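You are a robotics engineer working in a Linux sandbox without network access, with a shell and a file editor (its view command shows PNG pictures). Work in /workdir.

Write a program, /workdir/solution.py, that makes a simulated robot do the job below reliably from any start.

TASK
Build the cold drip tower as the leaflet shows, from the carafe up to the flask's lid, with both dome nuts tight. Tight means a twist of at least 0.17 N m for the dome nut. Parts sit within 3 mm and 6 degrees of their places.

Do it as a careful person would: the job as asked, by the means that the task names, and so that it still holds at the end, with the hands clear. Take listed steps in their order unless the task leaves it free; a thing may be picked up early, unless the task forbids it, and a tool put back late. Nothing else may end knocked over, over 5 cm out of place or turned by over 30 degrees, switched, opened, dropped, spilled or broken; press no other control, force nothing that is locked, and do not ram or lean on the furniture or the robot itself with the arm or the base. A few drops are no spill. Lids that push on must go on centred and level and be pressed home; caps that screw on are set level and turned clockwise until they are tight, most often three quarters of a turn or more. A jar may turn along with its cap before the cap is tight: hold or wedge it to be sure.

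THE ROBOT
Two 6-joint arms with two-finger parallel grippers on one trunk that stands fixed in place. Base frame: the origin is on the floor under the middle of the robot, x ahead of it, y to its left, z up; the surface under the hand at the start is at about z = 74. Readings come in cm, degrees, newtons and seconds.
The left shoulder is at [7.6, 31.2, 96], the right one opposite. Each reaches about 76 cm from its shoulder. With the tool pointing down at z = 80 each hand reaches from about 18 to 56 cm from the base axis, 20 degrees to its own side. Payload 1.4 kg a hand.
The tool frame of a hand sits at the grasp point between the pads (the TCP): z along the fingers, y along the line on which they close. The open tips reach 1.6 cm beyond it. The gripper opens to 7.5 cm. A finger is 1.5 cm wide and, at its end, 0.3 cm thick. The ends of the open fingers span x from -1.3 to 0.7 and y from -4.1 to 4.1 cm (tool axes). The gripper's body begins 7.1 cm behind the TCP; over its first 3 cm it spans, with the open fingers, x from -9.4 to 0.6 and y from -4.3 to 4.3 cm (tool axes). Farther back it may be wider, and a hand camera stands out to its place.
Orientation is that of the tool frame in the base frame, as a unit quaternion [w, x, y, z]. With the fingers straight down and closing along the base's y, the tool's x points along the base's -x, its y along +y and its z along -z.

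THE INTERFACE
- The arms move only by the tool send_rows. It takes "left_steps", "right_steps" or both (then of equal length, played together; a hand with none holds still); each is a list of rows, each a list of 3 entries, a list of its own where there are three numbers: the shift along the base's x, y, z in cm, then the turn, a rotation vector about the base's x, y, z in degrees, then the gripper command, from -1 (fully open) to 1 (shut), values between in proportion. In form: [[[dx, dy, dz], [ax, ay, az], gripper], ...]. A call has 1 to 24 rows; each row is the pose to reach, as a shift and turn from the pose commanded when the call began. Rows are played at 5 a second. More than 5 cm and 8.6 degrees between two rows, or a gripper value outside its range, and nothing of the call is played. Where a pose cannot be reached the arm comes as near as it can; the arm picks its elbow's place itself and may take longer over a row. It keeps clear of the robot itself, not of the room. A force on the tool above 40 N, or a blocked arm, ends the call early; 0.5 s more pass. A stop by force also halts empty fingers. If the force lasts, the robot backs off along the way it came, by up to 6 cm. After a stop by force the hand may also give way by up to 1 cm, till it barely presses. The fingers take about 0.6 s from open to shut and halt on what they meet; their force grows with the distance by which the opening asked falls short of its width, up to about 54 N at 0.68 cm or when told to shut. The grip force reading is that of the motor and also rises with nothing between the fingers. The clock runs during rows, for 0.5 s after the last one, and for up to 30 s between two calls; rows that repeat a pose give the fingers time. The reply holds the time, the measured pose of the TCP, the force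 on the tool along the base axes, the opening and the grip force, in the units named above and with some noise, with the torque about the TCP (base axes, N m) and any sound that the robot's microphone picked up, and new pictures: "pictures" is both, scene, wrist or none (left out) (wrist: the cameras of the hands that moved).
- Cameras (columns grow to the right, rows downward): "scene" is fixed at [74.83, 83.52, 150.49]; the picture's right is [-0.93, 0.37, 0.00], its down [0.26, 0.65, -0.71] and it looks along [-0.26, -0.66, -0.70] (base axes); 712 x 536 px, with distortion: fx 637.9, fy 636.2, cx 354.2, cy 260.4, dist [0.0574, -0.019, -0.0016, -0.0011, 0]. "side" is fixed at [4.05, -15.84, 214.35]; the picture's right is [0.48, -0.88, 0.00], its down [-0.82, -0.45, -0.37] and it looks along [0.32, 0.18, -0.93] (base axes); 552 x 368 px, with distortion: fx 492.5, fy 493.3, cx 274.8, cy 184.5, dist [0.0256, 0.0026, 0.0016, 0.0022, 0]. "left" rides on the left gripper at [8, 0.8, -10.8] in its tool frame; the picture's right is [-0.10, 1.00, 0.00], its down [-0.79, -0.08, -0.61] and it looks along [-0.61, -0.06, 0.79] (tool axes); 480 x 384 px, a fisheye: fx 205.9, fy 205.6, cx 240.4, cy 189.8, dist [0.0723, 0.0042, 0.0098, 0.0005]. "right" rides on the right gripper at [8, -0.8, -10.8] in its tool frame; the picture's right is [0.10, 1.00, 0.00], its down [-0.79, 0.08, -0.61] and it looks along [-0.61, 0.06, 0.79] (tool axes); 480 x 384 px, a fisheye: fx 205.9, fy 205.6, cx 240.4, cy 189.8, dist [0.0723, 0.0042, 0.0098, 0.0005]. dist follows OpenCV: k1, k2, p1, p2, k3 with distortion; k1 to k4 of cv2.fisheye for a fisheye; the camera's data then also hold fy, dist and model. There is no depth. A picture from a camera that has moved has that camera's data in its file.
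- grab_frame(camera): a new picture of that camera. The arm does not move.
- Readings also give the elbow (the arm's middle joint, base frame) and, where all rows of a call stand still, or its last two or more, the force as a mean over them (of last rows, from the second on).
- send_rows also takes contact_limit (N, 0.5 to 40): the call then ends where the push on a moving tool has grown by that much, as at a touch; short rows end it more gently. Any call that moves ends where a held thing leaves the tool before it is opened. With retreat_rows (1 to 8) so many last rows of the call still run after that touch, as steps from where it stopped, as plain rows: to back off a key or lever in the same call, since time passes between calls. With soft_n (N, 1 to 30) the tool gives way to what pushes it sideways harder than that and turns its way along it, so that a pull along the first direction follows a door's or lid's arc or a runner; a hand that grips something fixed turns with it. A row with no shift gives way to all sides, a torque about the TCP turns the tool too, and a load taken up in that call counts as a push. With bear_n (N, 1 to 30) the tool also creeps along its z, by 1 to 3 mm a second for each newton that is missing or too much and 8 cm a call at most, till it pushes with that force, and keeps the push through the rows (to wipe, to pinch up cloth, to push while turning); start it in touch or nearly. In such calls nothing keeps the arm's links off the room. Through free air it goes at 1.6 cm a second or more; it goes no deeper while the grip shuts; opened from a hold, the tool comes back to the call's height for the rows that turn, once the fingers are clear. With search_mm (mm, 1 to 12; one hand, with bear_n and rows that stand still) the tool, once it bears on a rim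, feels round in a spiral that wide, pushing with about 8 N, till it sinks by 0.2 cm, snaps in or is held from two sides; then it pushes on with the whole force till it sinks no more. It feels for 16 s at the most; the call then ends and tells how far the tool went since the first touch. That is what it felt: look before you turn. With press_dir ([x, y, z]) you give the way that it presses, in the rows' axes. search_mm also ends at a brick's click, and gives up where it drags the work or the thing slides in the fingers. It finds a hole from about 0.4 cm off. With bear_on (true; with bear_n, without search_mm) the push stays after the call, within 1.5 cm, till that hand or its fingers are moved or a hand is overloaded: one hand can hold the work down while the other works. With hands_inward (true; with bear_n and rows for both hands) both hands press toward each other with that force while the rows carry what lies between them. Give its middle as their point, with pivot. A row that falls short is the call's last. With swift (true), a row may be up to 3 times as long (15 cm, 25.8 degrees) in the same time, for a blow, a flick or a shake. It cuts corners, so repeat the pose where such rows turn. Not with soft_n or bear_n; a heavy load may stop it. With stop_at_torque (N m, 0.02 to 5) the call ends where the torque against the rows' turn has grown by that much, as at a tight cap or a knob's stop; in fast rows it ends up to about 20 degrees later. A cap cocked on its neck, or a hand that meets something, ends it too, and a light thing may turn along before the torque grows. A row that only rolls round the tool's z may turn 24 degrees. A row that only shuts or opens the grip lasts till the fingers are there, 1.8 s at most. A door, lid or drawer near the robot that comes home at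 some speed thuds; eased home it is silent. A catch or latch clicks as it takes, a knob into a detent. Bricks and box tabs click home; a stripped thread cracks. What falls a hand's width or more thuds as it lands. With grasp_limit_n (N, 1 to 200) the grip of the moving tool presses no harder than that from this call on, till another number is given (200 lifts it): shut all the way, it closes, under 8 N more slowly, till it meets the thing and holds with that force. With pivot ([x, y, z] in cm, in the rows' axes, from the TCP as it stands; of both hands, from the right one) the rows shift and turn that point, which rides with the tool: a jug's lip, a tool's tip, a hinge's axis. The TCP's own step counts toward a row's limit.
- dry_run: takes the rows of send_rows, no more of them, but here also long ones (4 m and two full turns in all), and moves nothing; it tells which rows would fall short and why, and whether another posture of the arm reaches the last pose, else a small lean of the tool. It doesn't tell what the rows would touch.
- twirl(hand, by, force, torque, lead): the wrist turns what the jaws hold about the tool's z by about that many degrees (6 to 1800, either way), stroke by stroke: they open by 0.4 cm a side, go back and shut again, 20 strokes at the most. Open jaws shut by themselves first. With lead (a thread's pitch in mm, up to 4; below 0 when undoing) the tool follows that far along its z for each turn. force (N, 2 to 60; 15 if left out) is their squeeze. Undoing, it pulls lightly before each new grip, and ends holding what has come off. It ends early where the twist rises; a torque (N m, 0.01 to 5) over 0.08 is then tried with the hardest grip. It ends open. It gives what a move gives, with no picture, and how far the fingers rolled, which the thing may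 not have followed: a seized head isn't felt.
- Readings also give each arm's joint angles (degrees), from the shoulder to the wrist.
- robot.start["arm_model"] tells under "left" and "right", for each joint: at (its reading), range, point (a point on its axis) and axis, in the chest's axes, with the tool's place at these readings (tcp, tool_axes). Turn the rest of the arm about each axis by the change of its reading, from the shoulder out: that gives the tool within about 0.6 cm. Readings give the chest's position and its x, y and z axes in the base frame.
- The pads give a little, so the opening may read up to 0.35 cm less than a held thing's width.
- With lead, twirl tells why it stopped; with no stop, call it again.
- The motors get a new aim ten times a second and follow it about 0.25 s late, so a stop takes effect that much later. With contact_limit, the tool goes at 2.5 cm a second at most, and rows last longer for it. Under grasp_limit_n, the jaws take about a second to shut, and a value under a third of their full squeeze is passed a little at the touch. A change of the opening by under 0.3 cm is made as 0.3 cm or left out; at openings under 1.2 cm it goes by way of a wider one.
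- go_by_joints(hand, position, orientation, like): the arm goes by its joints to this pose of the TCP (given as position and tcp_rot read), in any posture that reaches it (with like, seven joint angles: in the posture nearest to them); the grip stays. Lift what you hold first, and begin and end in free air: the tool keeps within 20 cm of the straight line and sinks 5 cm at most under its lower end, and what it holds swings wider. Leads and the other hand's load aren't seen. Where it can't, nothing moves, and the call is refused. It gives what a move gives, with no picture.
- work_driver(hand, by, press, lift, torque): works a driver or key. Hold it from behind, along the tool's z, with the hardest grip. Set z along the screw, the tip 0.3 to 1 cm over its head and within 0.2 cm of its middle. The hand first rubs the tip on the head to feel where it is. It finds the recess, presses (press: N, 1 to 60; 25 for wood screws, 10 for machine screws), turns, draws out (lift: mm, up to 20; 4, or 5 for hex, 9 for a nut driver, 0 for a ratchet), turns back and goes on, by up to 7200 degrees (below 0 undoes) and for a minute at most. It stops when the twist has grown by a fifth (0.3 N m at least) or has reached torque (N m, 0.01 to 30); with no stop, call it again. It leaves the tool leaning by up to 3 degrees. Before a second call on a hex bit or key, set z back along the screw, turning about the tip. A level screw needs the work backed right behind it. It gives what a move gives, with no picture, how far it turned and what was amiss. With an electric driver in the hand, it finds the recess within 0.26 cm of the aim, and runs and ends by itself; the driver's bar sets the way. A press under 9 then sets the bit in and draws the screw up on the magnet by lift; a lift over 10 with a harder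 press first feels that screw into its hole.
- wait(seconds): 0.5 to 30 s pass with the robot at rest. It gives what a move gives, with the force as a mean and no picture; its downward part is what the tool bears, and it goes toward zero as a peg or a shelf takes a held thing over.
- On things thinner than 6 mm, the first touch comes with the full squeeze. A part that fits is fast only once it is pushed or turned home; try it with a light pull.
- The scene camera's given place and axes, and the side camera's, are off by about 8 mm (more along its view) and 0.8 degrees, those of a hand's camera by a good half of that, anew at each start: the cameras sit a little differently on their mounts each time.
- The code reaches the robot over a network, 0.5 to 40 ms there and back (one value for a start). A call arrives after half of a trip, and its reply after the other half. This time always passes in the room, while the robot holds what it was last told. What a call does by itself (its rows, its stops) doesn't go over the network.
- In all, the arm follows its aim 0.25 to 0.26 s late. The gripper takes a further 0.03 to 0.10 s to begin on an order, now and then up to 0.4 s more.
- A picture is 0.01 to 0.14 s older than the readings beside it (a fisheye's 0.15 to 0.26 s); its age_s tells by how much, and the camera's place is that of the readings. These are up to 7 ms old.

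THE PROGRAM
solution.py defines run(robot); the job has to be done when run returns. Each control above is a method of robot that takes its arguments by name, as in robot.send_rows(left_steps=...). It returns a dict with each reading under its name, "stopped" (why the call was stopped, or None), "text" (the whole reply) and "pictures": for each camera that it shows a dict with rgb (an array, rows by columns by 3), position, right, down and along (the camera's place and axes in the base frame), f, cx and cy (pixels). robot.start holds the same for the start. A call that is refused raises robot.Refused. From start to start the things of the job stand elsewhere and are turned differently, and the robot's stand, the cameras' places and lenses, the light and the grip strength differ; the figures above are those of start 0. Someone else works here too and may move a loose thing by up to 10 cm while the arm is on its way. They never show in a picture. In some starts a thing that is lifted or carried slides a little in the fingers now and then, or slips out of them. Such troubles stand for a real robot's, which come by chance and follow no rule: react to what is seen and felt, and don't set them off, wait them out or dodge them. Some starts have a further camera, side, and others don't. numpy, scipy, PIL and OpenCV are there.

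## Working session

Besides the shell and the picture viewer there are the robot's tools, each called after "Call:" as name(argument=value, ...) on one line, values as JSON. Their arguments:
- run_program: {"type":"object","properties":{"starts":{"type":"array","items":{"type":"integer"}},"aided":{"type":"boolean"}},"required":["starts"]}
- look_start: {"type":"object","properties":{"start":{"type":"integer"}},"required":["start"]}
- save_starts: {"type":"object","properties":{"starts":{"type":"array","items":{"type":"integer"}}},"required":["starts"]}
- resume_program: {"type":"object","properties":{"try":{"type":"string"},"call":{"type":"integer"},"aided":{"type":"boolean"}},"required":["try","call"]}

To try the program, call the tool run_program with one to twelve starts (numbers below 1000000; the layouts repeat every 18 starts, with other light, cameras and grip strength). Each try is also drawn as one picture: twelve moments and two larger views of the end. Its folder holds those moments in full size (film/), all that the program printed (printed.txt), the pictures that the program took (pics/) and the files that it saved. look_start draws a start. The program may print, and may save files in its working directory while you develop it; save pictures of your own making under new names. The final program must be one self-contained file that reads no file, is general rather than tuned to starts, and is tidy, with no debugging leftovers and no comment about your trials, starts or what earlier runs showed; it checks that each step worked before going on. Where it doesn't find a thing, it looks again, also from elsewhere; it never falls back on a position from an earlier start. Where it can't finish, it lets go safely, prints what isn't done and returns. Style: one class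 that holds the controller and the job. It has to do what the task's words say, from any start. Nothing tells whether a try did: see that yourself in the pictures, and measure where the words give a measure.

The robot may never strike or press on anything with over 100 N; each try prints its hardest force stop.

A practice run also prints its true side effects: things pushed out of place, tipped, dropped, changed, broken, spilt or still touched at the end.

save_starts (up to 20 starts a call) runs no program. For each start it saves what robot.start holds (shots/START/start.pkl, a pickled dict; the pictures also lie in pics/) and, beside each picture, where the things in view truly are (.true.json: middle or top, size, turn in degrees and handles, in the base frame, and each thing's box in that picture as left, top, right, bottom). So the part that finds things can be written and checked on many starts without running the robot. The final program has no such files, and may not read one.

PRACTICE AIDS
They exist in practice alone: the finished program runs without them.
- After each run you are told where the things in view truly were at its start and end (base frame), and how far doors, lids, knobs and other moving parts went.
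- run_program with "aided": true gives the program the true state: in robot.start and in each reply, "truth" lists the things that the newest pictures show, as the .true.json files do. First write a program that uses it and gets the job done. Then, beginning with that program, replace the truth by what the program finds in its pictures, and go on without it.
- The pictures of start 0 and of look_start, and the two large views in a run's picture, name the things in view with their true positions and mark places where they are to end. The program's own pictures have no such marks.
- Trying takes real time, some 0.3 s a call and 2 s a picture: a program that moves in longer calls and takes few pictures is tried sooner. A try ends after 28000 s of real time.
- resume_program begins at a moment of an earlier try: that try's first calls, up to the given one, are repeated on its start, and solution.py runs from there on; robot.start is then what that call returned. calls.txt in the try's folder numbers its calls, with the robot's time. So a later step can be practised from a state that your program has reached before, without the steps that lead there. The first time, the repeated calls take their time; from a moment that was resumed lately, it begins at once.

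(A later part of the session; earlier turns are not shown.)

View /workdir/v/s.png

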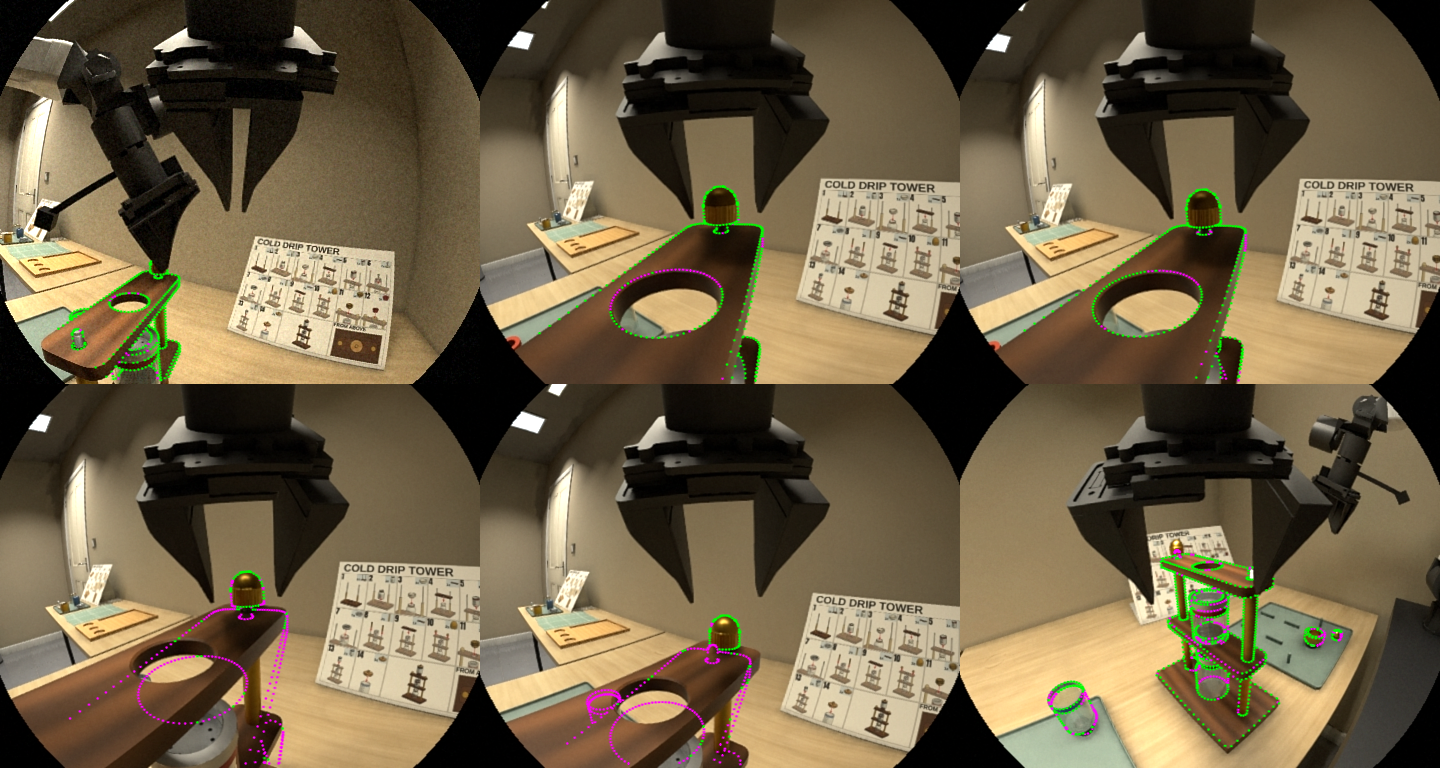

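```bash
cd /workdir; wc -l dev/*.py | tail -30; cat dev/job.py | sed -n 1,420p
```

```text
    183 dev/shapes_051.py
    209 dev/shapes_063.py
     16 dev/sheet.py
     39 dev/shelf1.py
     23 dev/show.py
      8 dev/site1.py
     15 dev/site2.py
     24 dev/site3.py
     14 dev/site4.py
     16 dev/site5.py
      8 dev/site6.py
     18 dev/site7.py
      9 dev/t1.py
     16 dev/t10.py
     22 dev/t11.py
     24 dev/t2.py
     20 dev/t3.py
     16 dev/t4.py
     20 dev/t5.py
     12 dev/t6.py
      7 dev/t7.py
     15 dev/t8.py
     15 dev/t9.py
     23 dev/tones.py
     13 dev/top.py
     18 dev/tq.py
    341 dev/vision.py
    326 dev/vision_051.py
     34 dev/world.py
  27478 total
from geo import *
from arm import *
from shapes import *
from vision import *
from plan import *

# ---------------------------------------------------------------- the job

SAG = 0.2
SLIDE_LEAD = np.array([2, 2, 0, 0, 0, 9])
NUT_TORQUE = 0.17

# Each arm's errors: six joint offsets, a constant twist, and a twist that wanders as the arm moves.
ARM_ERRORS = {'left': slice(0, 18), 'right': slice(18, 36)}
WANDER = np.array([0.14, 0.14, 0.14, 0.45, 0.45, 0.45])
ARM_SPREAD = np.concatenate([[0.5, 0.4, 0.4, 2.2, 1.6, 2.8], [0.25, 0.35, 0.45, 0.7, 0.7, 0.7], WANDER])
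CLEAR_SHARE, SURE_SHARE, FOUND_SHARE, ABSENT_SHARE, SLIP_SHARE = 0.8, 0.66, 0.55, 0.42, 0.12
FIND_QUALITY, TRAY_QUALITY = 0.58, 0.48
SLIP = np.diag([0.4, 0.4, 0.4, 6, 6, 4]) ** 2

# The loose parts on each tray; those that look alike are told apart together.
LAID_OUT = {'left': [['flask', 'beaker', 'carafe'], ['dish', 'collar', 'filter'], ['seal'], ['lid']],
            'right': [['shelf', 'shelf'], ['spacer', 'spacer', 'valve', 'nut', 'nut']]}
KIT = LAID_OUT['right'] + LAID_OUT['left']

# Where both hands look from at first: ahead, aside, turned outward, leaned.
LOOKOUTS = ((33, 23, -12, 22), (26, 26, -5, 10), (36, 28, 10, 30), (38, 18, -20, 35))

# How steeply and from how far a camera looks down on a spot, and how high its hand keeps over the table.
OVERVIEW = Record(dips=(56, 48, 63, 40, 70), distances=(37, 43, 50, 57), height=18)
CLOSE_UP = Record(dips=(42, 50, 58, 66), distances=(27, 32, 38, 46, 55), height=13)
TOWER_VIEW = Record(dips=(36, 26, 16, 46), distances=(26, 31, 36), height=13)
SIDE_VIEW = Record(dips=(24, 32, 40), distances=(31, 36), height=13)

# Where a hand waits: ahead, aside, up, turned outward, leaned.
RESTS = ((32, 28, 104, 10, 25), (29, 42, 104, 25, 25), (36, 36, 116, 10, 48))


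def spread_of(across, height, lean, spin=0.0):
    return np.diag(np.array([across, across, height, lean, lean, spin]) ** 2)


def spread_for(thing, across, height, lean, spin=0.0):
    """The same with the lean and the spin taken about a thing's own axes; a round one's spin is of no account."""
    R = np.eye(6)
    R[3:, 3:] = thing.T[:3, :3]
    return R @ spread_of(across, height, lean, 0 if thing.shape.round else spin) @ R.T


def wandering(side):
    return np.arange(ARM_ERRORS[side].stop - 6, ARM_ERRORS[side].stop)


def both_ways(R):
    return np.kron(np.eye(2), R)


class TowerBuilder:
    """Builds the cold drip tower. A Kalman filter over the arms' errors and the things' poses joins all that the hand
    cameras see; every move is planned round the things as the filter has them."""

    def __init__(self, robot):
        self.robot = robot
        self.reply = robot.start
        self.random = np.random.default_rng(1)
        self.command = {side: self.reading(side) for side in SIDES}
        self.fingers = {side: -1.0 for side in SIDES}
        self.errors = np.zeros(36)
        self.P = np.diag(np.tile(ARM_SPREAD, 2) ** 2)
        self.mount = {}
        self.cast = {side: np.zeros(2) for side in SIDES}
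        self.things, self.trays, self.tower, self.holders, self.refuted, self.touched = [], [], [], [], [], set()
        self.room, self.ridges = ROBOT, ridges_of([], [])
        self.lift, self.spare, self.sounds = 1.0, 1.0, ''

    # ------------------------------------------------------------ what is where

    def reading(self, side):
        w, x, y, z = self.reply[side + '_tcp_rot']
        return pose(Rotation.from_quat([x, y, z, w]).as_matrix(), self.reply[side + '_position'])

    def gap(self, side):
        return float(np.clip(self.reply[side + '_finger_gap'], 0, OPEN))

    def arm_rate(self, side, T):
        """How the filter's errors twist the true tool away from a reading T."""
        H = np.zeros((6, len(self.P)))
        H[:, ARM_ERRORS[side]] = error_rates(side, T)
        return H

    def tool(self, side):
        T = self.reading(side)
        return twisted(T, self.arm_rate(side, T)[:, :36] @ self.errors)

    def aim(self, side, goal):
        """The reading at which the tool is truly at the goal."""
        T = goal
        for _ in range(2):
            T = twisted(goal, -self.arm_rate(side, T)[:, :36] @ self.errors)
        return T

    def tool_rate(self, side, point):
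        T = self.reading(side)
        return lever(point - T[:3, 3]) @ self.arm_rate(side, T)

    def thing_rate(self, thing):
        H = np.zeros((6, len(self.P)))
        H[:, thing.slot] = np.eye(6)
        if thing.holder:
            H = both_ways(self.tool(thing.holder)[:3, :3]) @ H + self.tool_rate(thing.holder, thing.T[:3, 3])
        return H

    def held(self, side):
        return next((thing for thing in self.things if thing.holder == side), None)

    def follow_hands(self):
        for thing in self.things:
            if thing.holder:
                thing.T = self.tool(thing.holder) @ thing.grip

    def admit(self, thing, spread):
        size = len(self.P)
        thing.slot = slice(size, size + 6)
        self.P = np.pad(self.P, (0, 6))
        self.P[thing.slot, thing.slot] = spread
        (self.trays if thing.name == 'tray' else self.things).append(thing)

    def loosen(self, thing, spread):
        """Allows for a thing having moved by itself."""
        R = both_ways(self.tool(thing.holder)[:3, :3].T if thing.holder else np.eye(3))
        self.P[thing.slot, thing.slot] += R @ spread @ R.T

    def loosen_tower(self, across, spin):
        H = np.zeros((len(self.P), 6))
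        for thing in self.tower:
            H[thing.slot] = lever(thing.T[:3, 3] - self.tower[0].T[:3, 3])
        self.P += H @ spread_of(across, 0, 0, spin) @ H.T

    def hand_over(self, thing, side):
        """From now on the thing rides with this hand, or with none."""
        H = self.thing_rate(thing)
        if side:
            H = both_ways(self.tool(side)[:3, :3].T) @ (H - self.tool_rate(side, thing.T[:3, 3]))
        F = np.eye(len(self.P))
        F[thing.slot] = H
        self.P = F @ self.P @ F.T
        thing.holder, thing.grip = side, inverse(self.tool(side)) @ thing.T if side else None

    def correct(self, H, information, evidence):
        PH = self.P @ H.T
        gain = PH @ np.linalg.inv(np.eye(len(H)) + information @ H @ PH)
        change = gain @ evidence
        self.P -= gain @ information @ PH.T
        self.P = (self.P + self.P.T) / 2
        self.errors += change[:36]
        for thing in self.things + self.trays:
            if thing.holder:
                thing.grip = twisted(thing.grip, change[thing.slot])
            else:
                thing.T = twisted(thing.T, change[thing.slot])
        self.follow_hands()

    def loosen_arm(self, side, spread):
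        self.P[wandering(side), wandering(side)] += spread ** 2

    def wander(self, side, before):
        twist = twist_between(before, self.reading(side))
        if norm(twist[:3]) + norm(twist[3:]) / 3 < 0.03:
            return
        keep = np.exp(-norm(twist[:3]) / 20 - norm(twist[3:]) / 60) * np.repeat([0.9, 0.97], 3)
        index = wandering(side)
        self.errors[index] *= keep
        self.P[index] *= keep[:, None]
        self.P[:, index] *= keep
        self.P[index, index] += WANDER ** 2 * (1 - keep ** 2)

    # ------------------------------------------------------------ looking

    def view(self, side):
        reply = self.robot.grab_frame(camera=side)
        picture = reply['pictures'][side]
        self.sounds += str(reply.get('heard', ''))
        self.mount.setdefault(side, inverse(self.reading(side)) @ camera_pose(picture))
        view = make_view(picture, self.tool(side) @ self.mount[side], self.cast[side])
        view.side = side
        return view

    def hand(self, side):
        return Record(T=self.tool(side), shape=hand_shape(side, round(self.gap(side), 1)))

    def blockers(self, thing):
        return [other for other in self.things if other is not thing] + [self.hand(side) for side in SIDES]

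    def squash(self, thing):
        """The rubber seal gets narrower between the fingers."""
        if thing.name != 'seal' or not thing.holder:
            return np.eye(4)
        across = thing.grip[1, :3]
        return pose(np.eye(3) - max(1 - (self.gap(thing.holder) + 0.1) / thing.how.width, 0) * np.outer(across, across))

    def slipped(self, view, thing, window):
        """The best fit of a held thing that may have slid down in the fingers and tipped about the line on which they close."""
        tool = self.tool(thing.holder)
        poses = [raised(about(apply(tool, FINGERTIP), angle * tool[:3, 1]) @ thing.T, -drop)
                 for angle, drop in itertools.product((0,) if thing.name == 'nut' else (0, 12, -12, 24, -24, -36), (0, 0.5, 1.0))]
        if thing.shape.round:
            above = thing.shape.height - apply(inverse(thing.grip), FINGERTIP)[2]
            poses += [thing.T @ pose(None, -drop * UP) for drop in np.arange(1.75, above, 0.75)]
        if thing.how.inside:
            poses += [thing.T @ pose(yaw(angle)) for angle in (-24, -16, -8, 8, 16, 24)]
            poses += [shifted(thing.T, toward(angle) - 0.5 * UP) for angle in range(0, 360, 60)]
        fits = [fit_thing(view, body(thing.name, T), window, self.blockers(thing), self.squash(thing)) for T in poses]
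        return max(filter(None, fits), key=lambda fit: fit.share * fit.count ** 0.15, default=None)

    def sight(self, view, thing, window=None, absent=ABSENT_SHARE, seen_at=None):
        """Fits a thing to a picture and takes in the result. True if it is there, False if not, None if out of sight."""
        if any(within(thing, other) for other in self.things):
            return None
        H = self.thing_rate(thing) - self.tool_rate(view.side, thing.T[:3, 3])
        expected = H @ self.P @ H.T
        leeway = spread_for(thing, 0.12, 0.1, 5 / thing.shape.size, 5 / thing.shape.size)
        start = thing if seen_at is None else body(thing.name, seen_at)
        result = fit_thing(view, start, expected + leeway if window is None else window, self.blockers(thing), self.squash(thing))
        if thing.holder == view.side and result and result.share < 1 - SLIP_SHARE:
            other = self.slipped(view, thing, expected + SLIP / 3)
            if other and other.share > max(result.share + SLIP_SHARE, SURE_SHARE, result.share * result.count / other.count):
                thing.T, thing.grip = other.T, inverse(self.tool(view.side)) @ other.T
                self.loosen(thing, SLIP)
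                H = self.thing_rate(thing) - self.tool_rate(view.side, thing.T[:3, 3])
                expected = H @ self.P @ H.T
                result = fit_thing(view, thing, leeway, self.blockers(thing), self.squash(thing))
        thing.share = result.share if result else 0.0
        if thing.share < FOUND_SHARE:
            return False if result and result.count > 30 and result.share < absent else None
        if thing.holder and result.share < SURE_SHARE and pose_distance(thing.T, result.T) > 0.8:
            return None
        ray = middle_of(thing) - view.eye[:3, 3]
        noise = spread_of(0.001 * norm(ray), 0.001 * norm(ray), 1.5 / thing.shape.size, 1.5 / thing.shape.size)
        noise[:3, :3] += np.outer(ray, ray) * 0.004 ** 2
        soften = np.linalg.inv(np.eye(6) + result.information @ noise)
        information = soften @ result.information
        evidence = soften @ result.evidence + information @ twist_between(thing.T, start.T)
        gains = [evidence @ S @ np.linalg.solve(np.eye(6) + information @ S, evidence) for S in (expected, expected + 9 * leeway)]
        if window is None and gains[1] - gains[0] > 20:
            if result.share < SURE_SHARE:
                return None
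            if among(thing, self.tower[:1]):
                self.loosen_tower(0.2, 1)
                self.loosen_arm(view.side, WANDER)
            else:
                self.loosen(thing, 4 * leeway)
        self.correct(H, information, evidence)
        view.eye = self.tool(view.side) @ self.mount[view.side]
        return True

    def relocate(self, view, landmarks):
        """Catches a hand that has strayed farther than the filter allows for, by the outlines of these things taken together."""
        origin = pose(None, self.tool(view.side)[:3, 3])
        outline = joined([carried(inverse(origin) @ thing.T, seen_outline(view, thing, self.blockers(thing), 4.5)) for thing in landmarks])
        near = outline and fit(view, origin, np.diag(WANDER ** 2), lambda T: outline)
        if near and near.count > 40 and near.share < CLEAR_SHARE:
            far = fit(view, origin, np.diag((3.5 * WANDER) ** 2), lambda T: outline)
            if far and far.share > max(near.share + 0.1, SURE_SHARE):
                stray = twist_between(far.T, origin)
                self.errors[wandering(view.side)] += stray
                self.loosen_arm(view.side, np.hypot(WANDER, stray / 2))
                self.follow_hands()
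                view.eye = self.tool(view.side) @ self.mount[view.side]

    def look(self, side, *things, without=None):
        """Takes a picture, finds the camera's place from the things round it, and notes whether these things are seen."""
        view = self.view(side)

        def prominence(thing):
            ray = middle_of(thing) - view.eye[:3, 3]
            return min(thing.shape.size, 7) / max(norm(ray), 12) * (unit(ray) @ view.eye[:3, 2] > 0.45)

        landmarks = [t for t in self.things if not t.holder and not among(t, (*things, without)) and prominence(t) > 0.09]
        landmarks = sorted(landmarks, key=prominence, reverse=True)[:4]
        self.relocate(view, landmarks)
        for thing in landmarks:
            seen = self.sight(view, thing)
            thing.doubted = thing.doubted if seen is None else not seen
        view.seen = [self.sight(view, thing) for thing in things]
        return view

    def missing(self, names):
        """Those of these names, each as often as it is listed, for which no thing is known."""
        known = [thing.name for thing in self.things]
        return [name for k, name in enumerate(names) if names[:k + 1].count(name) > known.count(name)]

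    def floor_under(self, name, points):
        """The height of the table, the tray or the base on which a thing of this name would stand at these points."""
        heights = np.full(points.shape[:-1], TABLE)
        for thing in self.trays + self.tower[:1] if name not in ('tray', 'base') else []:
            heights = np.where(beyond(thing, points) < 0, TABLE + (TRAY_FLOOR if thing.name == 'tray' else BASE_TOP), heights)
        return heights

    def standing(self, thing, rest, tumbled):
        """Sets a thing down on what lies under it, and gives how well that fixes its pose."""
        if thing.name == 'shelf':
            return spread_of(3, 0.8, 9, 10)
        floor = float(self.floor_under(thing.name, middle_of(thing)))
        thing.T = pose(turn(swing(thing.T[:3, :3] @ rest[2, :3], UP)) @ thing.T[:3, :3], [*thing.T[:2, 3], floor + rest[2, 3]])
        if not thing.shape.round:
            return spread_of(3, 0.03, 0.1, 10)
        if tumbled or min(abs(beyond(tray, thing.T[:3, 3])) for tray in self.trays) < thing.shape.radius:
            return spread_for(thing, 3, 0.3, 6)
        return spread_of(3, 0.05, 0.4)

    def ground(self, thing):
        """Takes in that a loose thing cannot sink into what it lies on."""
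        lowest = min(apply(thing.T, thing.shape.outer.corners), key=lambda corner: corner[2])
        depth = float(self.floor_under(thing.name, lowest)) - lowest[2]
        if 0.1 < depth < 1:
            information = np.diag([0, 0, 1000.0, 0, 0, 0])
            self.correct(self.thing_rate(thing), information, depth * information[2])

    def camera_doubt(self, view, point):
        """How far from standing on the table a thing at this point may seem, for all that is known of the camera's pose."""
        ray, M = point - view.eye[:3, 3], np.diag([0.0, 0, 0, 1, 1, 0])
        M[:3, 2] = ray / min(ray[2], -0.3 * norm(ray))
        H = M @ self.tool_rate(view.side, point)
        return H @ self.P @ H.T

    def candidates(self, view, name, centre, reach, tumbled):
        """The places round a point of the table where a picture may show a thing of this name, the best first.

        A part that no hand has touched counts as upright unless a fallen one fits the place far better. Stray brass parts
        have to fit better than others, since the edges of the wood mimic them."""
        blockers, size, options = self.blockers(None), SHAPES[name].size, []
        step = 0.55 if size < 8 else 1.0 if name != 'tray' else 1.5
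        spread = (0.8, 0.6, 8, 4) if name == 'shelf' else (0.33, 0.3, 5) if tumbled else (0.6 * step, 0.2, 1.5, 4)
        cells = table_cells(centre[:2] - reach, centre[:2] + reach, step)
        cells[:, 2] = self.floor_under(name, cells)
        free = [depth_in(solid.planes, cells + UP) > 0 for solid in self.room]
        if size < 8:
            free += [np.linalg.norm((cells - middle_of(thing))[:, :2], axis=1) > thing.shape.radius
                     for thing in self.things if thing.shape.round]
            free += [cells[:, 0] > known_table(self.trays)[0][0] + 2]
        rests = all_rests(name) if tumbled else upright_rests(name)
        starts = scan(view, name, rests, cells[np.all(free, 0)], step, covered(view, blockers))
        pegs = [home for kind, home in self.holders if kind == name == 'spacer' and norm((home[:3, 3] - centre)[:2]) < reach
                and all(norm(thing.T[:3, 3] - home[:3, 3]) > 3.5 for thing in self.spares(name))]
        for T, rest in starts + [(T, shifted(T, -peg[:3, 3])) for peg in pegs for T in perches(peg)]:
            near = spread_for(body(name, T), *spread)
            window = near + self.camera_doubt(view, T[:3, 3])
            result = fit_thing(view, body(name, T), window, blockers)
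            if result is not None and result.share > ABSENT_SHARE:
                result = fit_thing(view, body(name, result.T), window / 2, blockers)
            if result is not None and result.count > 12 + size:
                thing = body(name, result.T)
                quality = result.share * (0.4 + 0.6 * result.tint) * result.count / (result.count + 2) - 0.03 * fallen(thing)
                quality -= tumbled * (0.008 * max(abs(lean_of(thing.T) - lean_of(rest)) - 8, 0) + 0.08 * (name in ('nut', 'spacer')))
                quality -= 0.1 * any(name == other.name and alike(thing, other) for other in self.refuted)
                if not any(overlap(thing, other) for other in self.things):
                    options.append(Record(thing=thing, quality=quality, extent=result.extent, rest=rest, window=near / 4))
        upright = [a for a in options if not fallen(a.thing) and name not in self.touched and a.quality > FIND_QUALITY]
        options = [b for b in options
                   if not (fallen(b.thing) and any(overlap(a.thing, b.thing) and a.quality > b.quality - 0.15 for a in upright))]
        return sorted(options, key=lambda option: -option.quality)

    def find(self, view, names, centre, reach, least=FIND_QUALITY, tumbled=False):
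        """Searches a picture for things of these names, and admits the set of them that explains it best."""
        options = {name: [option for option in self.candidates(view, name, centre, reach, tumbled) if option.quality > least]
                   for name in set(names)}
        eye = view.eye
        clashes = {(id(a), id(b)) for a, b in itertools.product(sum(options.values(), []), repeat=2)
                   if overlap(a.thing, b.thing) or hidden(eye[:3, 3], middle_of(a.thing)[None], [b.thing])[0]}

        def worth(chosen):
            return sum((option.quality - least) * option.extent ** 0.4 for option in chosen)

        choices = [[]]
        for name in names:
            choices += [chosen + [a] for chosen in choices for a in options[name]
                        if not any({(id(a), id(b)), (id(b), id(a))} & clashes for b in chosen)]
            choices = sorted(choices, key=worth)[-2000:]
        for option in choices[-1]:
            thing = option.thing
            thing.T = seen_at = view.eye @ inverse(eye) @ thing.T
            self.admit(thing, self.standing(thing, option.rest, tumbled))
            if not self.sight(view, thing, option.window, seen_at=seen_at):
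                self.forget(thing)
            thing.doubted = tumbled or option.quality < SURE_SHARE and thing.shape.size < 15

    def take_stock(self, view, centre, reach, groups, **options):
        """Forgets the loose parts that a picture shows to have left their places, and searches it for all that are missing.

        Where one of several that look alike is missing, those of the others that are not beyond doubt are told apart anew."""
        unsure = []
        for thing in [thing for thing in self.things if not thing.holder and not among(thing, self.tower)]:
            seen = self.sight(view, thing, absent=FOUND_SHARE) if norm(thing.T[:2, 3] - centre[:2]) < reach else None
            unsure += [thing] * bool(seen and (thing.doubted or thing.share < CLEAR_SHARE or not self.holders))
            if seen is False:
                self.forget(thing)
        for group in filter(self.missing, groups):
            for thing in unsure:
                if thing.name in group and len(set(group)) > 1 and np.abs(thing.T[:2, 3] - centre[:2]).max() < reach - 3:
                    self.forget(thing)
            self.find(view, self.missing(group), centre, reach, **options)

    def forget(self, thing):
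        self.things, self.trays = ([other for other in kept if other is not thing] for kept in (self.things, self.trays))

    # ------------------------------------------------------------ moving

    def take(self, reply):
        before = {side: self.reading(side) for side in SIDES}
        self.reply = {**self.reply, **reply}
        self.sounds += str(reply.get('heard', ''))
        for side in SIDES:
            self.wander(side, before[side])
        self.follow_hands()

    def lag(self, side):
        return twist_between(self.reading(side), self.command[side])

    def play(self, paths, **options):
        """Sends each hand along its commanded poses. Tells why it was cut short, if it was."""
```

```bash
cd /workdir; sed -n 420,860p dev/job.py
```

```text
        """Sends each hand along its commanded poses. Tells why it was cut short, if it was."""
        count = max(map(len, paths.values()))
        for first in range(0, count, 24):
            rows, lags = {}, {side: self.lag(side) for side in paths}
            for side, path in paths.items():
                chunk = (path + path[-1:] * count)[first:min(first + 24, count)]
                twists = [twist_between(self.command[side], T).tolist() for T in chunk]
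                rows[side + '_steps'] = [[twist[:3], twist[3:], self.fingers[side]] for twist in twists]
                self.command[side] = chunk[-1]
            reply = self.robot.send_rows(**rows, **options)
            self.take(reply)
            cut = reply['stopped'] or next((key for key in reply if 'out of reach' in key), None)
            self.spare = np.clip(self.spare + (1 if cut and not reply['stopped'] else -0.2), 1, 4)
            if cut:
                for side in paths:
                    self.command[side] = twisted(self.reading(side), lags[side] * (not reply['stopped']))
                return cut
        return None

    def drive(self, paths, **options):
        cut = self.play(paths, **options)
        if cut:
            raise RuntimeError(cut)

    def follow(self, side, rows):
        """Takes a hand along these commanded poses, as nearly as its joints allow, and comes to rest."""
        rows = steps_through([self.command[side]] + [reachable(side, T, self.spare) for T in rows], 4.9, 8.5)
        self.drive({side: rows + rows[-1:]})

    def glide(self, side, goals, strides):
        """Moves through true poses of the tool in straight legs."""
        self.follow(side, eased_steps([self.command[side]] + [self.aim(side, T) for T in goals], strides))

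    def approach(self, side, goal, lead=None, stride=0.8):
        """Goes to a true pose nearby. The command keeps its present lead over the soft joints, or takes this one."""
        target = twisted(self.aim(side, goal), self.lag(side) if lead is None else lead)
        self.follow(side, steps_between(self.command[side], target, stride, 3))

    def settle(self, side, goal, across, height):
        for _ in range(3):
            miss = twist_between(self.tool(side), goal)
            if norm(miss[:2]) > across or abs(miss[2]) > height or norm(miss[3:]) > 1.5:
                self.approach(side, goal)

    def wiggle(self, side, goal, lead, push, radius):
        """Bears down at a pose with this force and circles round it."""
        centre = twisted(self.aim(side, goal), lead + give(side, goal, -push * UP))
        swell = radius * np.array([0, 0.6, 1, 1, 1, 1, 1, 1, 0.8, 0.6, 0.3, 0])
        circle = [shifted(centre, r * toward(70 * k)) for k, r in enumerate(swell)]
        self.follow(side, steps_between(self.command[side], centre, 0.5, 3) + circle)

    def set_fingers(self, side, gap, **options):
        self.fingers[side] = float(np.clip(1 - 2 * gap / OPEN, -1, 1))
        self.play({side: [self.command[side]]}, **options)

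    def scene(self, *balls):
        errors = {side: self.errors[ARM_ERRORS[side]] for side in SIDES}
        return Record(balls=np.vstack([self.ridges, *balls]), room=self.room, table=known_table(self.trays), errors=errors)

    def obstacles(self, side, *ignored):
        """All that this hand must keep off; without a side, the arms are left out."""
        balls = balls_of([t for t in self.things if not among(t, ignored) and not (side and t.holder == side)])
        return self.scene(balls, *[arm_balls(other, self.tool(other), self.gap(other)) for other in SIDES if side and other != side])

    def go(self, side, goal, gap, needed, stop_outside=False):
        """Takes the hand, and what it holds, to a pose by a route with this much room, if there is one; an empty hand takes
        this gap on the way. Into and out of narrow places it goes straight and slowly; it may stop before the last of them."""
        scene, load = self.obstacles(side), self.held(side)
        gaps = {self.gap(side), self.gap(side) if gap is None else gap}

        def room_at(T, widths=gaps):
            found = [clearances(side, T, width, scene, load) for width in widths]
            return min(room.min() for room, _ in found), found[0][1]

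        def inset_at(T):
            return inset((T @ load.grip)[:3, 3], scene.table) if load else np.inf

        start = self.tool(side)
        first, last = way_out(start, lambda T: room_at(T, [self.gap(side)]), needed), way_out(goal, room_at, needed)
        route = find_route(first, last, room_at, needed, self.random, inset_at)
        if route is None:
            return False
        legs = [(T, 2.2 if needed < ROUTE_GAP else 3.6 if load else 4.8) for T in route]
        legs += [(goal, 2.2)] * (pose_distance(last, goal) > 0 and not stop_outside)
        if pose_distance(start, first) > 0 and gap is not None:
            self.glide(side, [first], 2.2)
        elif pose_distance(start, first) > 0:
            legs.insert(0, (first, 2.2))
        if gap is not None:
            self.fingers[side] = 1 - 2 * gap / OPEN
        self.glide(side, *zip(*legs))
        return True

    def travel(self, side, goal, gap=None, stop_outside=False):
        """Goes to a pose with right of way: where no roomy route leads there, the other hand withdraws."""
        if not self.go(side, goal, gap, ROUTE_GAP, stop_outside):
            self.rest(OTHER[side], self.scene(arm_balls(side, goal, OPEN), self.obstacles(OTHER[side]).balls))
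            if not any(self.go(side, goal, gap, needed, stop_outside) for needed in (ROUTE_GAP, TIGHT_GAP)):
                raise RuntimeError(f'the {side} hand finds no free way')

    def rest(self, side, scene):
        """Takes a hand back to its own side, well away from what is in the scene."""
        places = [pose(tool_axes(azimuth * OUTWARD[side], tilt), [x, y * OUTWARD[side], z]) for x, y, z, azimuth, tilt in RESTS]
        places.sort(key=lambda T: -min(clearances(side, T, self.gap(side), scene)[0].min(), 2 * ROUTE_GAP))
        if not any(self.go(side, T, None, needed) for T, needed in itertools.product(places[:2], (ROUTE_GAP, TIGHT_GAP))):
            raise RuntimeError(f'the {side} hand finds no way back')

    def clear_of(self, side, T, scene):
        gaps, margin = clearances(side, T, self.gap(side), scene)
        return gaps.min() > ROUTE_GAP and margin > 2 * MARGIN_NEEDED

    def make_way(self, side, poses):
        """Takes the other hand out of the way of these poses."""
        scene = self.scene(*[arm_balls(side, T, OPEN) for T in poses])
        if clearances(OTHER[side], self.tool(OTHER[side]), self.gap(OTHER[side]), scene)[0].min() < ROUTE_GAP:
            self.rest(OTHER[side], scene)

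    def viewpoint(self, side, spot, swerve, dip, distance, aside=0):
        """The pose from which a camera sees a spot past its fingers, looking so far round from the arm's line and down."""
        bearing = heading(spot - SHOULDERS[side]) + swerve
        axes = tool_axes(bearing + aside, 73 - 0.93 * dip)
        eye = spot - distance * unit(toward(bearing) - np.tan(np.radians(dip)) * UP)
        return pose(axes, eye - axes @ self.mount[side][:3, 3])

    def survey_from(self, side, spot, swerve, how=OVERVIEW, thing=None):
        """Looks down on a part of the table, or a thing there, from above all that may stand there and past the robot's stand."""
        side = OTHER[side] if self.held(side) else side
        scene, others = self.obstacles(None), [other for other in self.things if thing and other is not thing]
        ways = itertools.product((0, 15, -15, 30, -30), how.dips, how.distances)
        poses = [self.viewpoint(side, spot, swerve + more, dip, distance) for more, dip, distance in ways]
        for T in sorted(poses, key=lambda T: hidden(apply(T, self.mount[side][:3, 3]), spot[None], others)[0]):
            if T[2, 3] > TABLE + how.height and (T @ self.mount[side])[0, 3] > STAND_FRONT - 2.5 and self.clear_of(side, T, scene):
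                self.make_way(side, [T])
                self.travel(side, T, OPEN)
                return self.look(side, without=thing)
        return None

    def search(self, spot, view=None):
        """Looks for the missing parts, upright or fallen: round this spot first, then all over the table, and from more than one side."""
        if view:
            self.take_stock(view, spot, 16, KIT, tumbled=True)
        spots = [spot] + [thing.T[:3, 3] for thing in self.trays + self.tower[:1]]
        for (swerve, leniency), spot in itertools.product(((0, 0), (35, 0.07), (-35, 0.11)), spots):
            if not self.missing(sum(KIT, [])):
                return
            view = self.survey_from(nearer_side(spot), np.append(spot[:2], TABLE), swerve)
            if view:
                self.take_stock(view, spot, 28, KIT, least=FIND_QUALITY - leniency, tumbled=True)
        if self.missing(sum(KIT, [])):
            raise RuntimeError('cannot find: ' + ', '.join(self.missing(sum(KIT, []))))

    def watch(self, side, poses, spot, radius):
        """Posts the other hand where its camera sees a spot from the side, while this one works at these poses."""
        watcher, worker = OTHER[side], Record(T=poses[0], shape=hand_shape(side, round(self.gap(side), 1)))
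        fixed = [thing for thing in self.things if not thing.holder]
        scene = self.scene(balls_of(fixed), *[arm_balls(side, T, OPEN) for T in poses + [self.tool(side)]])
        first = unit(spot - apply(poses[0], self.mount[side][:3, 3]))

        def merit(T):
            eye = apply(T, self.mount[watcher][:3, 3])
            ray = unit(spot - eye)
            return norm(np.cross(ray, first)) * 22 / max(norm(spot - eye), 22) * (0.7 + 0.3 * min(-ray[2] / 0.3, 1))

        def openness(T):
            camera = T @ self.mount[watcher]
            across = unit(np.cross(spot - camera[:3, 3], UP))
            points = np.array([spot + radius * a * across + b * UP for a in (-1.1, 1.1) for b in (-0.5, 0.5, 1.5)])
            own = Record(T=T, shape=hand_shape(watcher, round(self.gap(watcher), 1)))
            framed = unit(points - camera[:3, 3]) @ camera[:3, 2] > 0.72
            return 0.2 + 0.8 * np.mean(framed & ~hidden(camera[:3, 3], points, fixed + [worker, own]))

        here = self.tool(watcher)
        posts = [(1.3 * merit(here) * openness(here), here) if self.clear_of(watcher, here, scene) else (0, None)]
        candidates = [self.viewpoint(watcher, spot, *how)
                      for how in itertools.product(range(-75, 76, 15), (8, 20, 32), (21, 25, 30, 36), (-25, 0, 25))]
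        for value, T in sorted(((merit(T), T) for T in candidates), key=lambda pair: -pair[0]):
            if value > max(worth for worth, _ in posts) and self.clear_of(watcher, T, scene):
                posts.append((value * openness(T), T))
        for _, T in sorted(posts, key=lambda pair: -pair[0])[:3]:
            if T is here or T is not None and self.go(watcher, T, None, ROUTE_GAP):
                return
        self.make_way(side, poses)

    # ------------------------------------------------------------ picking up

    def close_on(self, side, thing, how, grasp):
        """Comes down on a thing from the standoff, by what the camera shows, and takes it."""
        self.loosen(thing, spread_for(thing, 0.15, 0, 0, 1))
        thing.doubted = True
        if not self.look(side, thing).seen[0]:
            raise RuntimeError(f'the {thing.name} is not where it was')
        self.settle(side, standoff(thing, thing.T @ grasp), 0.3, 0.3 if thing.holder else 1.0)
        self.approach(side, 0.8 * thing.T @ grasp + 0.2 * standoff(thing, thing.T @ grasp), stride=1.2)
        if self.look(side, thing).seen[0] is False:
            raise RuntimeError(f'the {thing.name} has moved')
        self.settle(side, thing.T @ grasp, 0.15, 0.12)
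        self.touched.add(thing.name)
        self.set_fingers(side, how.width + 1.5 if how.inside else 0, grasp_limit_n=how.squeeze)
        if how is HANDLING['shelf'] and self.gap(side) > DEEP_GAP:
            self.set_fingers(side, how.opened)
            self.approach(side, shifted(self.tool(side), -0.35 * thing.T[:3, 2]))
            self.set_fingers(side, how.width + 1.5)
        self.drive({side: [self.command[side]] * 2})
        if abs(self.gap(side) - how.width) > (1.4 if thing.name == 'seal' else 0.8):
            self.set_fingers(side, how.opened)
            raise RuntimeError(f'the fingers missed the {thing.name}')
        thing.how, thing.width = how, self.gap(side)
        self.hand_over(thing, side)
        self.loosen(thing, spread_for(thing, 0.2, 0.15, 2.5) if thing.shape.round else spread_for(thing, 0.3, 0.25, 5, 3))

    def pick(self, plan):
        side, thing, how, grasp = plan.side, plan.thing, plan.how, plan.grasp
        self.make_way(side, [thing.T @ grasp, raised(thing.T @ grasp, 8)])
        self.travel(side, standoff(thing, thing.T @ grasp), how.opened)
        self.close_on(side, thing, how, grasp)
        thing.lay, thing.passes = thing.T, 0
        self.glide(side, [raised(self.tool(side), 4.5)], 1.5)
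        seen = self.look(side, thing).seen[0]
        risen = thing.T[2, 3] - thing.lay[2, 3] if thing.shape.round and not how.depth else 4.5
        if seen is False or seen is None and not thing.shape.round or risen < 2.5 or not self.holding(side):
            self.glide(side, [raised(self.tool(side), np.clip(0.2 - risen, -4.3, 0))], 1.5)
            self.let_go(side, thing)
            raise RuntimeError(f'the {thing.name} is not in the hand as it should be')
        thing.doubted = False

    def pass_over(self, thing, meeting):
        """Holds a part up to the other hand, which takes it in the way that its step calls for."""
        giver, taker, held, how = thing.holder, OTHER[thing.holder], thing.how, HANDLING[thing.name]
        thing.passes += 1
        self.make_way(giver, [meeting.place @ inverse(thing.grip)])
        self.travel(giver, meeting.place @ inverse(thing.grip))
        waiting = parting(standoff(thing, thing.T @ meeting.grasp))
        if not any(self.go(taker, waiting, how.opened, needed) for needed in (ROUTE_GAP, TIGHT_GAP)):
            raise RuntimeError(f'the {taker} hand finds no way to the {thing.name}')
        for side in SIDES:
            self.loosen_arm(side, 3 * WANDER)
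        try:
            self.inspect(giver, thing)
            self.glide(taker, [standoff(thing, thing.T @ meeting.grasp)], 1.5)
            self.close_on(taker, thing, how, meeting.grasp)
        finally:
            if thing.holder == giver and pose_distance(self.tool(taker), thing.T @ meeting.grasp) < 9:
                above = standoff(thing, thing.T @ meeting.grasp)
                self.glide(taker, [above, parting(above)], 1.5)
        self.open_fingers(giver, held.released)
        self.glide(giver, [parting(self.tool(giver))], 1.5)
        thing.doubted, thing.passes = self.look(taker, thing).seen[0] is False, 0

    def holding(self, side):
        """Whether the fingers still stand as they did on what they took."""
        thing = self.held(side)
        if thing.how.inside:
            return self.gap(side) < thing.how.width + 1.1
        return abs(self.gap(side) - thing.width) < (1.0 if thing.name == 'seal' else 0.6)

    def spares(self, name):
        return [thing for thing in self.things if thing.name == name and not thing.holder and not among(thing, self.tower)]

    def spots(self, thing):
        return spots_for(thing, [other for other in self.things if other is not thing], self.trays, self.holders)

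    def plan_roundabout(self, thing, options, sides, step, to_beat):
        """The better of setting a part down on the way and of passing it to the other hand, if either beats this comfort."""
        scene = self.obstacles(None, thing)
        plans = [plan_relay(options, self.spots(thing), sides, step, scene)]
        cornered = max(plans[0].worst, to_beat) < 0.3 and thing.shape.round
        awkward = [option for option in options if option.how.depth or option.how is SHELF_END or cornered]
        if awkward and (plans[0].worst < 0.7 or awkward[0].how.depth) and not (thing.holder and thing.passes > 1):
            plans.append(plan_pass(awkward[:16], sides, step, scene))
        best = max(plans, key=lambda plan: plan.worst + 0.3 * (plan is not plans[0] and thing.shape.round))
        return best if best.worst > max(to_beat, 0) else None

    def plan_from_table(self, step):
        """The best way to take a part for this step: straight to its place, or else in a roundabout way."""
        spare = [(thing, self.obstacles(None, thing)) for thing in self.spares(step.name)]
        sides = sides_for(step, spare[0][1])
        plan = max((plan_transfer(grasps_on(thing, [HANDLING[step.name]] * (not fallen(thing)), sides, scene), step, scene)
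                    for thing, scene in spare), key=lambda plan: plan.score)
        for cramped, (thing, scene) in itertools.product((False, True), spare):
            if plan.worst < (0.1 if cramped else 0.7):
                options = grasps_on(thing, makeshifts(thing, cramped), SIDES, self.obstacles(None) if fallen(thing) else scene)
                plan = self.plan_roundabout(thing, options, sides, step, plan.worst + 0.15) or plan
        return plan

    def plan_from_hand(self, thing, step):
        """The same for a part that is held, as it now sits in the fingers."""
        side, scene = thing.holder, self.obstacles(None, thing)
        sides, proper = sides_for(step, scene), thing.how is HANDLING[step.name]
        shaky = thing.how.depth or thing.name == 'shelf' and self.gap(side) > DEEP_GAP + 0.25
        option = Record(thing=thing, how=thing.how, side=side, grasp=inverse(thing.grip), picking=3.0, dislike=0.0)
        plan = plan_transfer([option] * (side in sides), step, scene)
        if shaky or plan.worst < (0.2 if proper else 0.7):
            plan = self.plan_roundabout(thing, [option], sides, step, 0 if shaky else plan.worst + 0.15) or plan
        return plan

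    def rake(self):
        """Draws a shelf that lies too far off onto the ribs. False if there is none that can be drawn."""
        for shelf in self.spares('shelf'):
            rake = plan_rake(shelf, self.trays[1], self.obstacles(None, shelf))
            if rake:
                grasp = inverse(shelf.T) @ rake.T
                self.make_way(rake.side, [rake.T, shifted(rake.T, rake.pull)])
                self.travel(rake.side, raised(rake.T, 3.5), 0)
                shelf.doubted = True
                if self.look(rake.side, shelf).seen[0]:
                    self.settle(rake.side, shelf.T @ grasp, 0.4, 0.2)
                    self.approach(rake.side, shifted(shelf.T @ grasp, rake.pull), stride=0.6)
                    self.glide(rake.side, [shifted(self.tool(rake.side), 3.5 * UP - unit(rake.pull))], 1.5)
                    shelf.T = shifted(shelf.T, rake.pull - unit(rake.pull))
                self.find_again(shelf)
                return True
        return False

    def fetch(self, step):
        """Gets the part for a step into a hand that can finish the step, and gives it."""
        for _ in range(9):
            for thing in self.spares(step.name):
                self.ground(thing)
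            thing = self.held('left') or self.held('right')
            if thing:
                self.draw_out(thing, step)
            plan = self.plan_from_hand(thing, step) if thing else self.plan_from_table(step)
            if plan.worst < 0.35 and not thing and step.name == 'shelf' and self.rake():
                continue
            if plan.worst <= 0 and not thing:
                break
            if plan.worst <= 0:
                self.put_down(thing)
            elif not thing:
                self.pick(plan)
            elif plan.aside:
                self.stand(thing, plan.aside)
            elif plan.meeting:
                self.pass_over(thing, plan.meeting)
            else:
                return thing
        for thing in self.spares(step.name):
            thing.doubted = True
        raise RuntimeError(f'no hand can take the {step.name} to its place')

    def bring(self, thing, step):
        """Carries a held part to above the place of a step. Gives the tool's poses from there down to the place and away."""
        side = thing.holder
        score, T = seat_pose(side, thing, thing.how, thing.grip, step, self.obstacles(None, thing))
        if score < 0:
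            raise RuntimeError(f'the {thing.name} cannot be brought to its place')
        poses = [hovering(step, T, height) for height in (step.entry, step.entry + 3, 0)] + leaving(thing, thing.how, T)
        self.make_way(side, poses)
        self.travel(side, hovering(step, T, step.entry + 2), stop_outside=True)
        return poses

    def put_down(self, thing):
        """Gets rid of a held part that can't be brought to its place: upright on the handiest spot, or else as and where it lay."""
        side, scene = thing.holder, self.obstacles(None, thing)
        steps = steps_aside(thing.name, self.spots(thing)[:30], (0, 12, -12, 24, -24))
        scores = [min(seat_pose(side, thing, thing.how, thing.grip, step, scene)[0], 1) for step in steps]
        if max(scores, default=-1) >= 0:
            return self.stand(thing, steps[np.argmax(scores)])
        self.make_way(side, [thing.lay @ inverse(thing.grip)])
        self.travel(side, raised(thing.lay @ inverse(thing.grip), 4.5))
        self.look(side, thing)
        self.approach(side, thing.lay @ inverse(thing.grip), stride=0.6)
        self.let_go(side, thing)
        self.forget(thing)
        self.refuted.append(thing)
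        raise RuntimeError(f'the {thing.name} has to be taken in another way')

    def stand(self, thing, step):
        """Stands a held part on a free spot."""
        side = thing.holder
        self.bring(thing, step)
        for height in (3.5, 1.0, 0.4, -0.15):
            self.look(side, thing)
            self.check_grip(side, thing, step)
            self.approach(side, self.above(thing, step, height), stride=0.5 if height < 1 else 1.0)
        self.let_go(side, thing)
        thing.T = twisted(thing.T, self.misfit(thing, step.support.T))
        self.loosen(thing, spread_for(thing, 0.5, 0.2, 3, 4))
        thing.doubted = not self.look(side, thing).seen[0]

    # ------------------------------------------------------------ putting in place

    def misfit(self, thing, place):
        """The twist, about the thing's origin, that takes it to a place."""
        twist = twist_between(thing.T, place)
        twist[3:] = swing(thing.T[:3, 2], place[:3, 2])
        if not thing.shape.round:
            twist[5] = wrap(heading(place[:3, 0]) - heading(thing.T[:3, 0]), 180)
        return twist

    def height(self, thing, step):
        return thing.T[2, 3] - place_of(step)[2, 3]

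    def above(self, thing, step, height):
        """The tool's pose that has a held thing so high over its place."""
        return hovering(step, twisted(thing.T, self.misfit(thing, place_of(step))) @ inverse(thing.grip), height)

    def check_grip(self, side, thing, step):
        """Makes sure that a thing is still held, and in a way in which it can be put in its place."""
        if not self.holding(side):
            raise RuntimeError(f'the {thing.name} has left the fingers')
        stations = [(self.above(thing, step, height), self.gap(side)) for height in (step.entry + 2, step.entry, step.short)]
        if ease(side, stations, self.obstacles(None, thing)) < -0.3 or norm(twist_between(self.tool(side), stations[0][0])[3:]) > 16:
            raise RuntimeError(f'the {thing.name} has turned in the fingers')

    def inspect(self, side, thing, *supports):
        """Looks at a thing, and at what it goes on, with both cameras."""
        if thing.holder and not self.holding(side):
            raise RuntimeError(f'the {thing.name} has left the fingers')
        seen = list(zip(*(self.look(camera, *supports, thing).seen for camera in (side, OTHER[side]))))
        for one, results in zip((*supports, thing), seen):
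            if False in results and True not in results:
                one.doubted = True
                raise RuntimeError(f'the {one.name} is not to be seen where it should be')

    def seat(self, side, thing, step):
        poses = self.bring(thing, step)
        self.watch(side, poses, place_of(step)[:3, 3] + step.entry * UP, thing.shape.radius if thing.shape.round else 7)
        self.loosen(thing, spread_for(thing, 0.15, 0.15, 2, 1.5))
        self.inspect(side, thing, step.support)
        for _ in range(3):
            self.line_up(side, thing, step)
            lead = self.lag(side)
            if self.sink(side, thing, step, lead):
                if thing.how.press:
                    self.press(side, self.tool(side), thing.how.press, lead)
                self.approach(side, self.tool(side), lead)
                if within(thing, step.support):
                    self.settle(side, shifted(self.above(thing, step, 0), self.toward_axis(step) / 2), 0.08, 0.3)
                return
        raise RuntimeError(f'the {thing.name} does not go in')

    def toward_axis(self, step):
        """The shift, within a seat's play, that makes up for what stands off the tower's axis below it."""
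        return np.clip((tower_at(self.tower[0].T, len(self.tower) + 1)[-1].T - place_of(step))[:3, 3] * [1, 1, 0], -0.15, 0.15)

    def draw_out(self, thing, step):
        """Lifts a held part straight out of the seat, or off the rods, if it is in or on them."""
        *aside, depth = self.misfit(thing, place_of(step))[:3]
        if norm(aside) < 2 and -1 < -depth < step.entry + 0.5:
            self.glide(thing.holder, [raised(self.tool(thing.holder), step.entry + 2 + depth)], 1.5)
```

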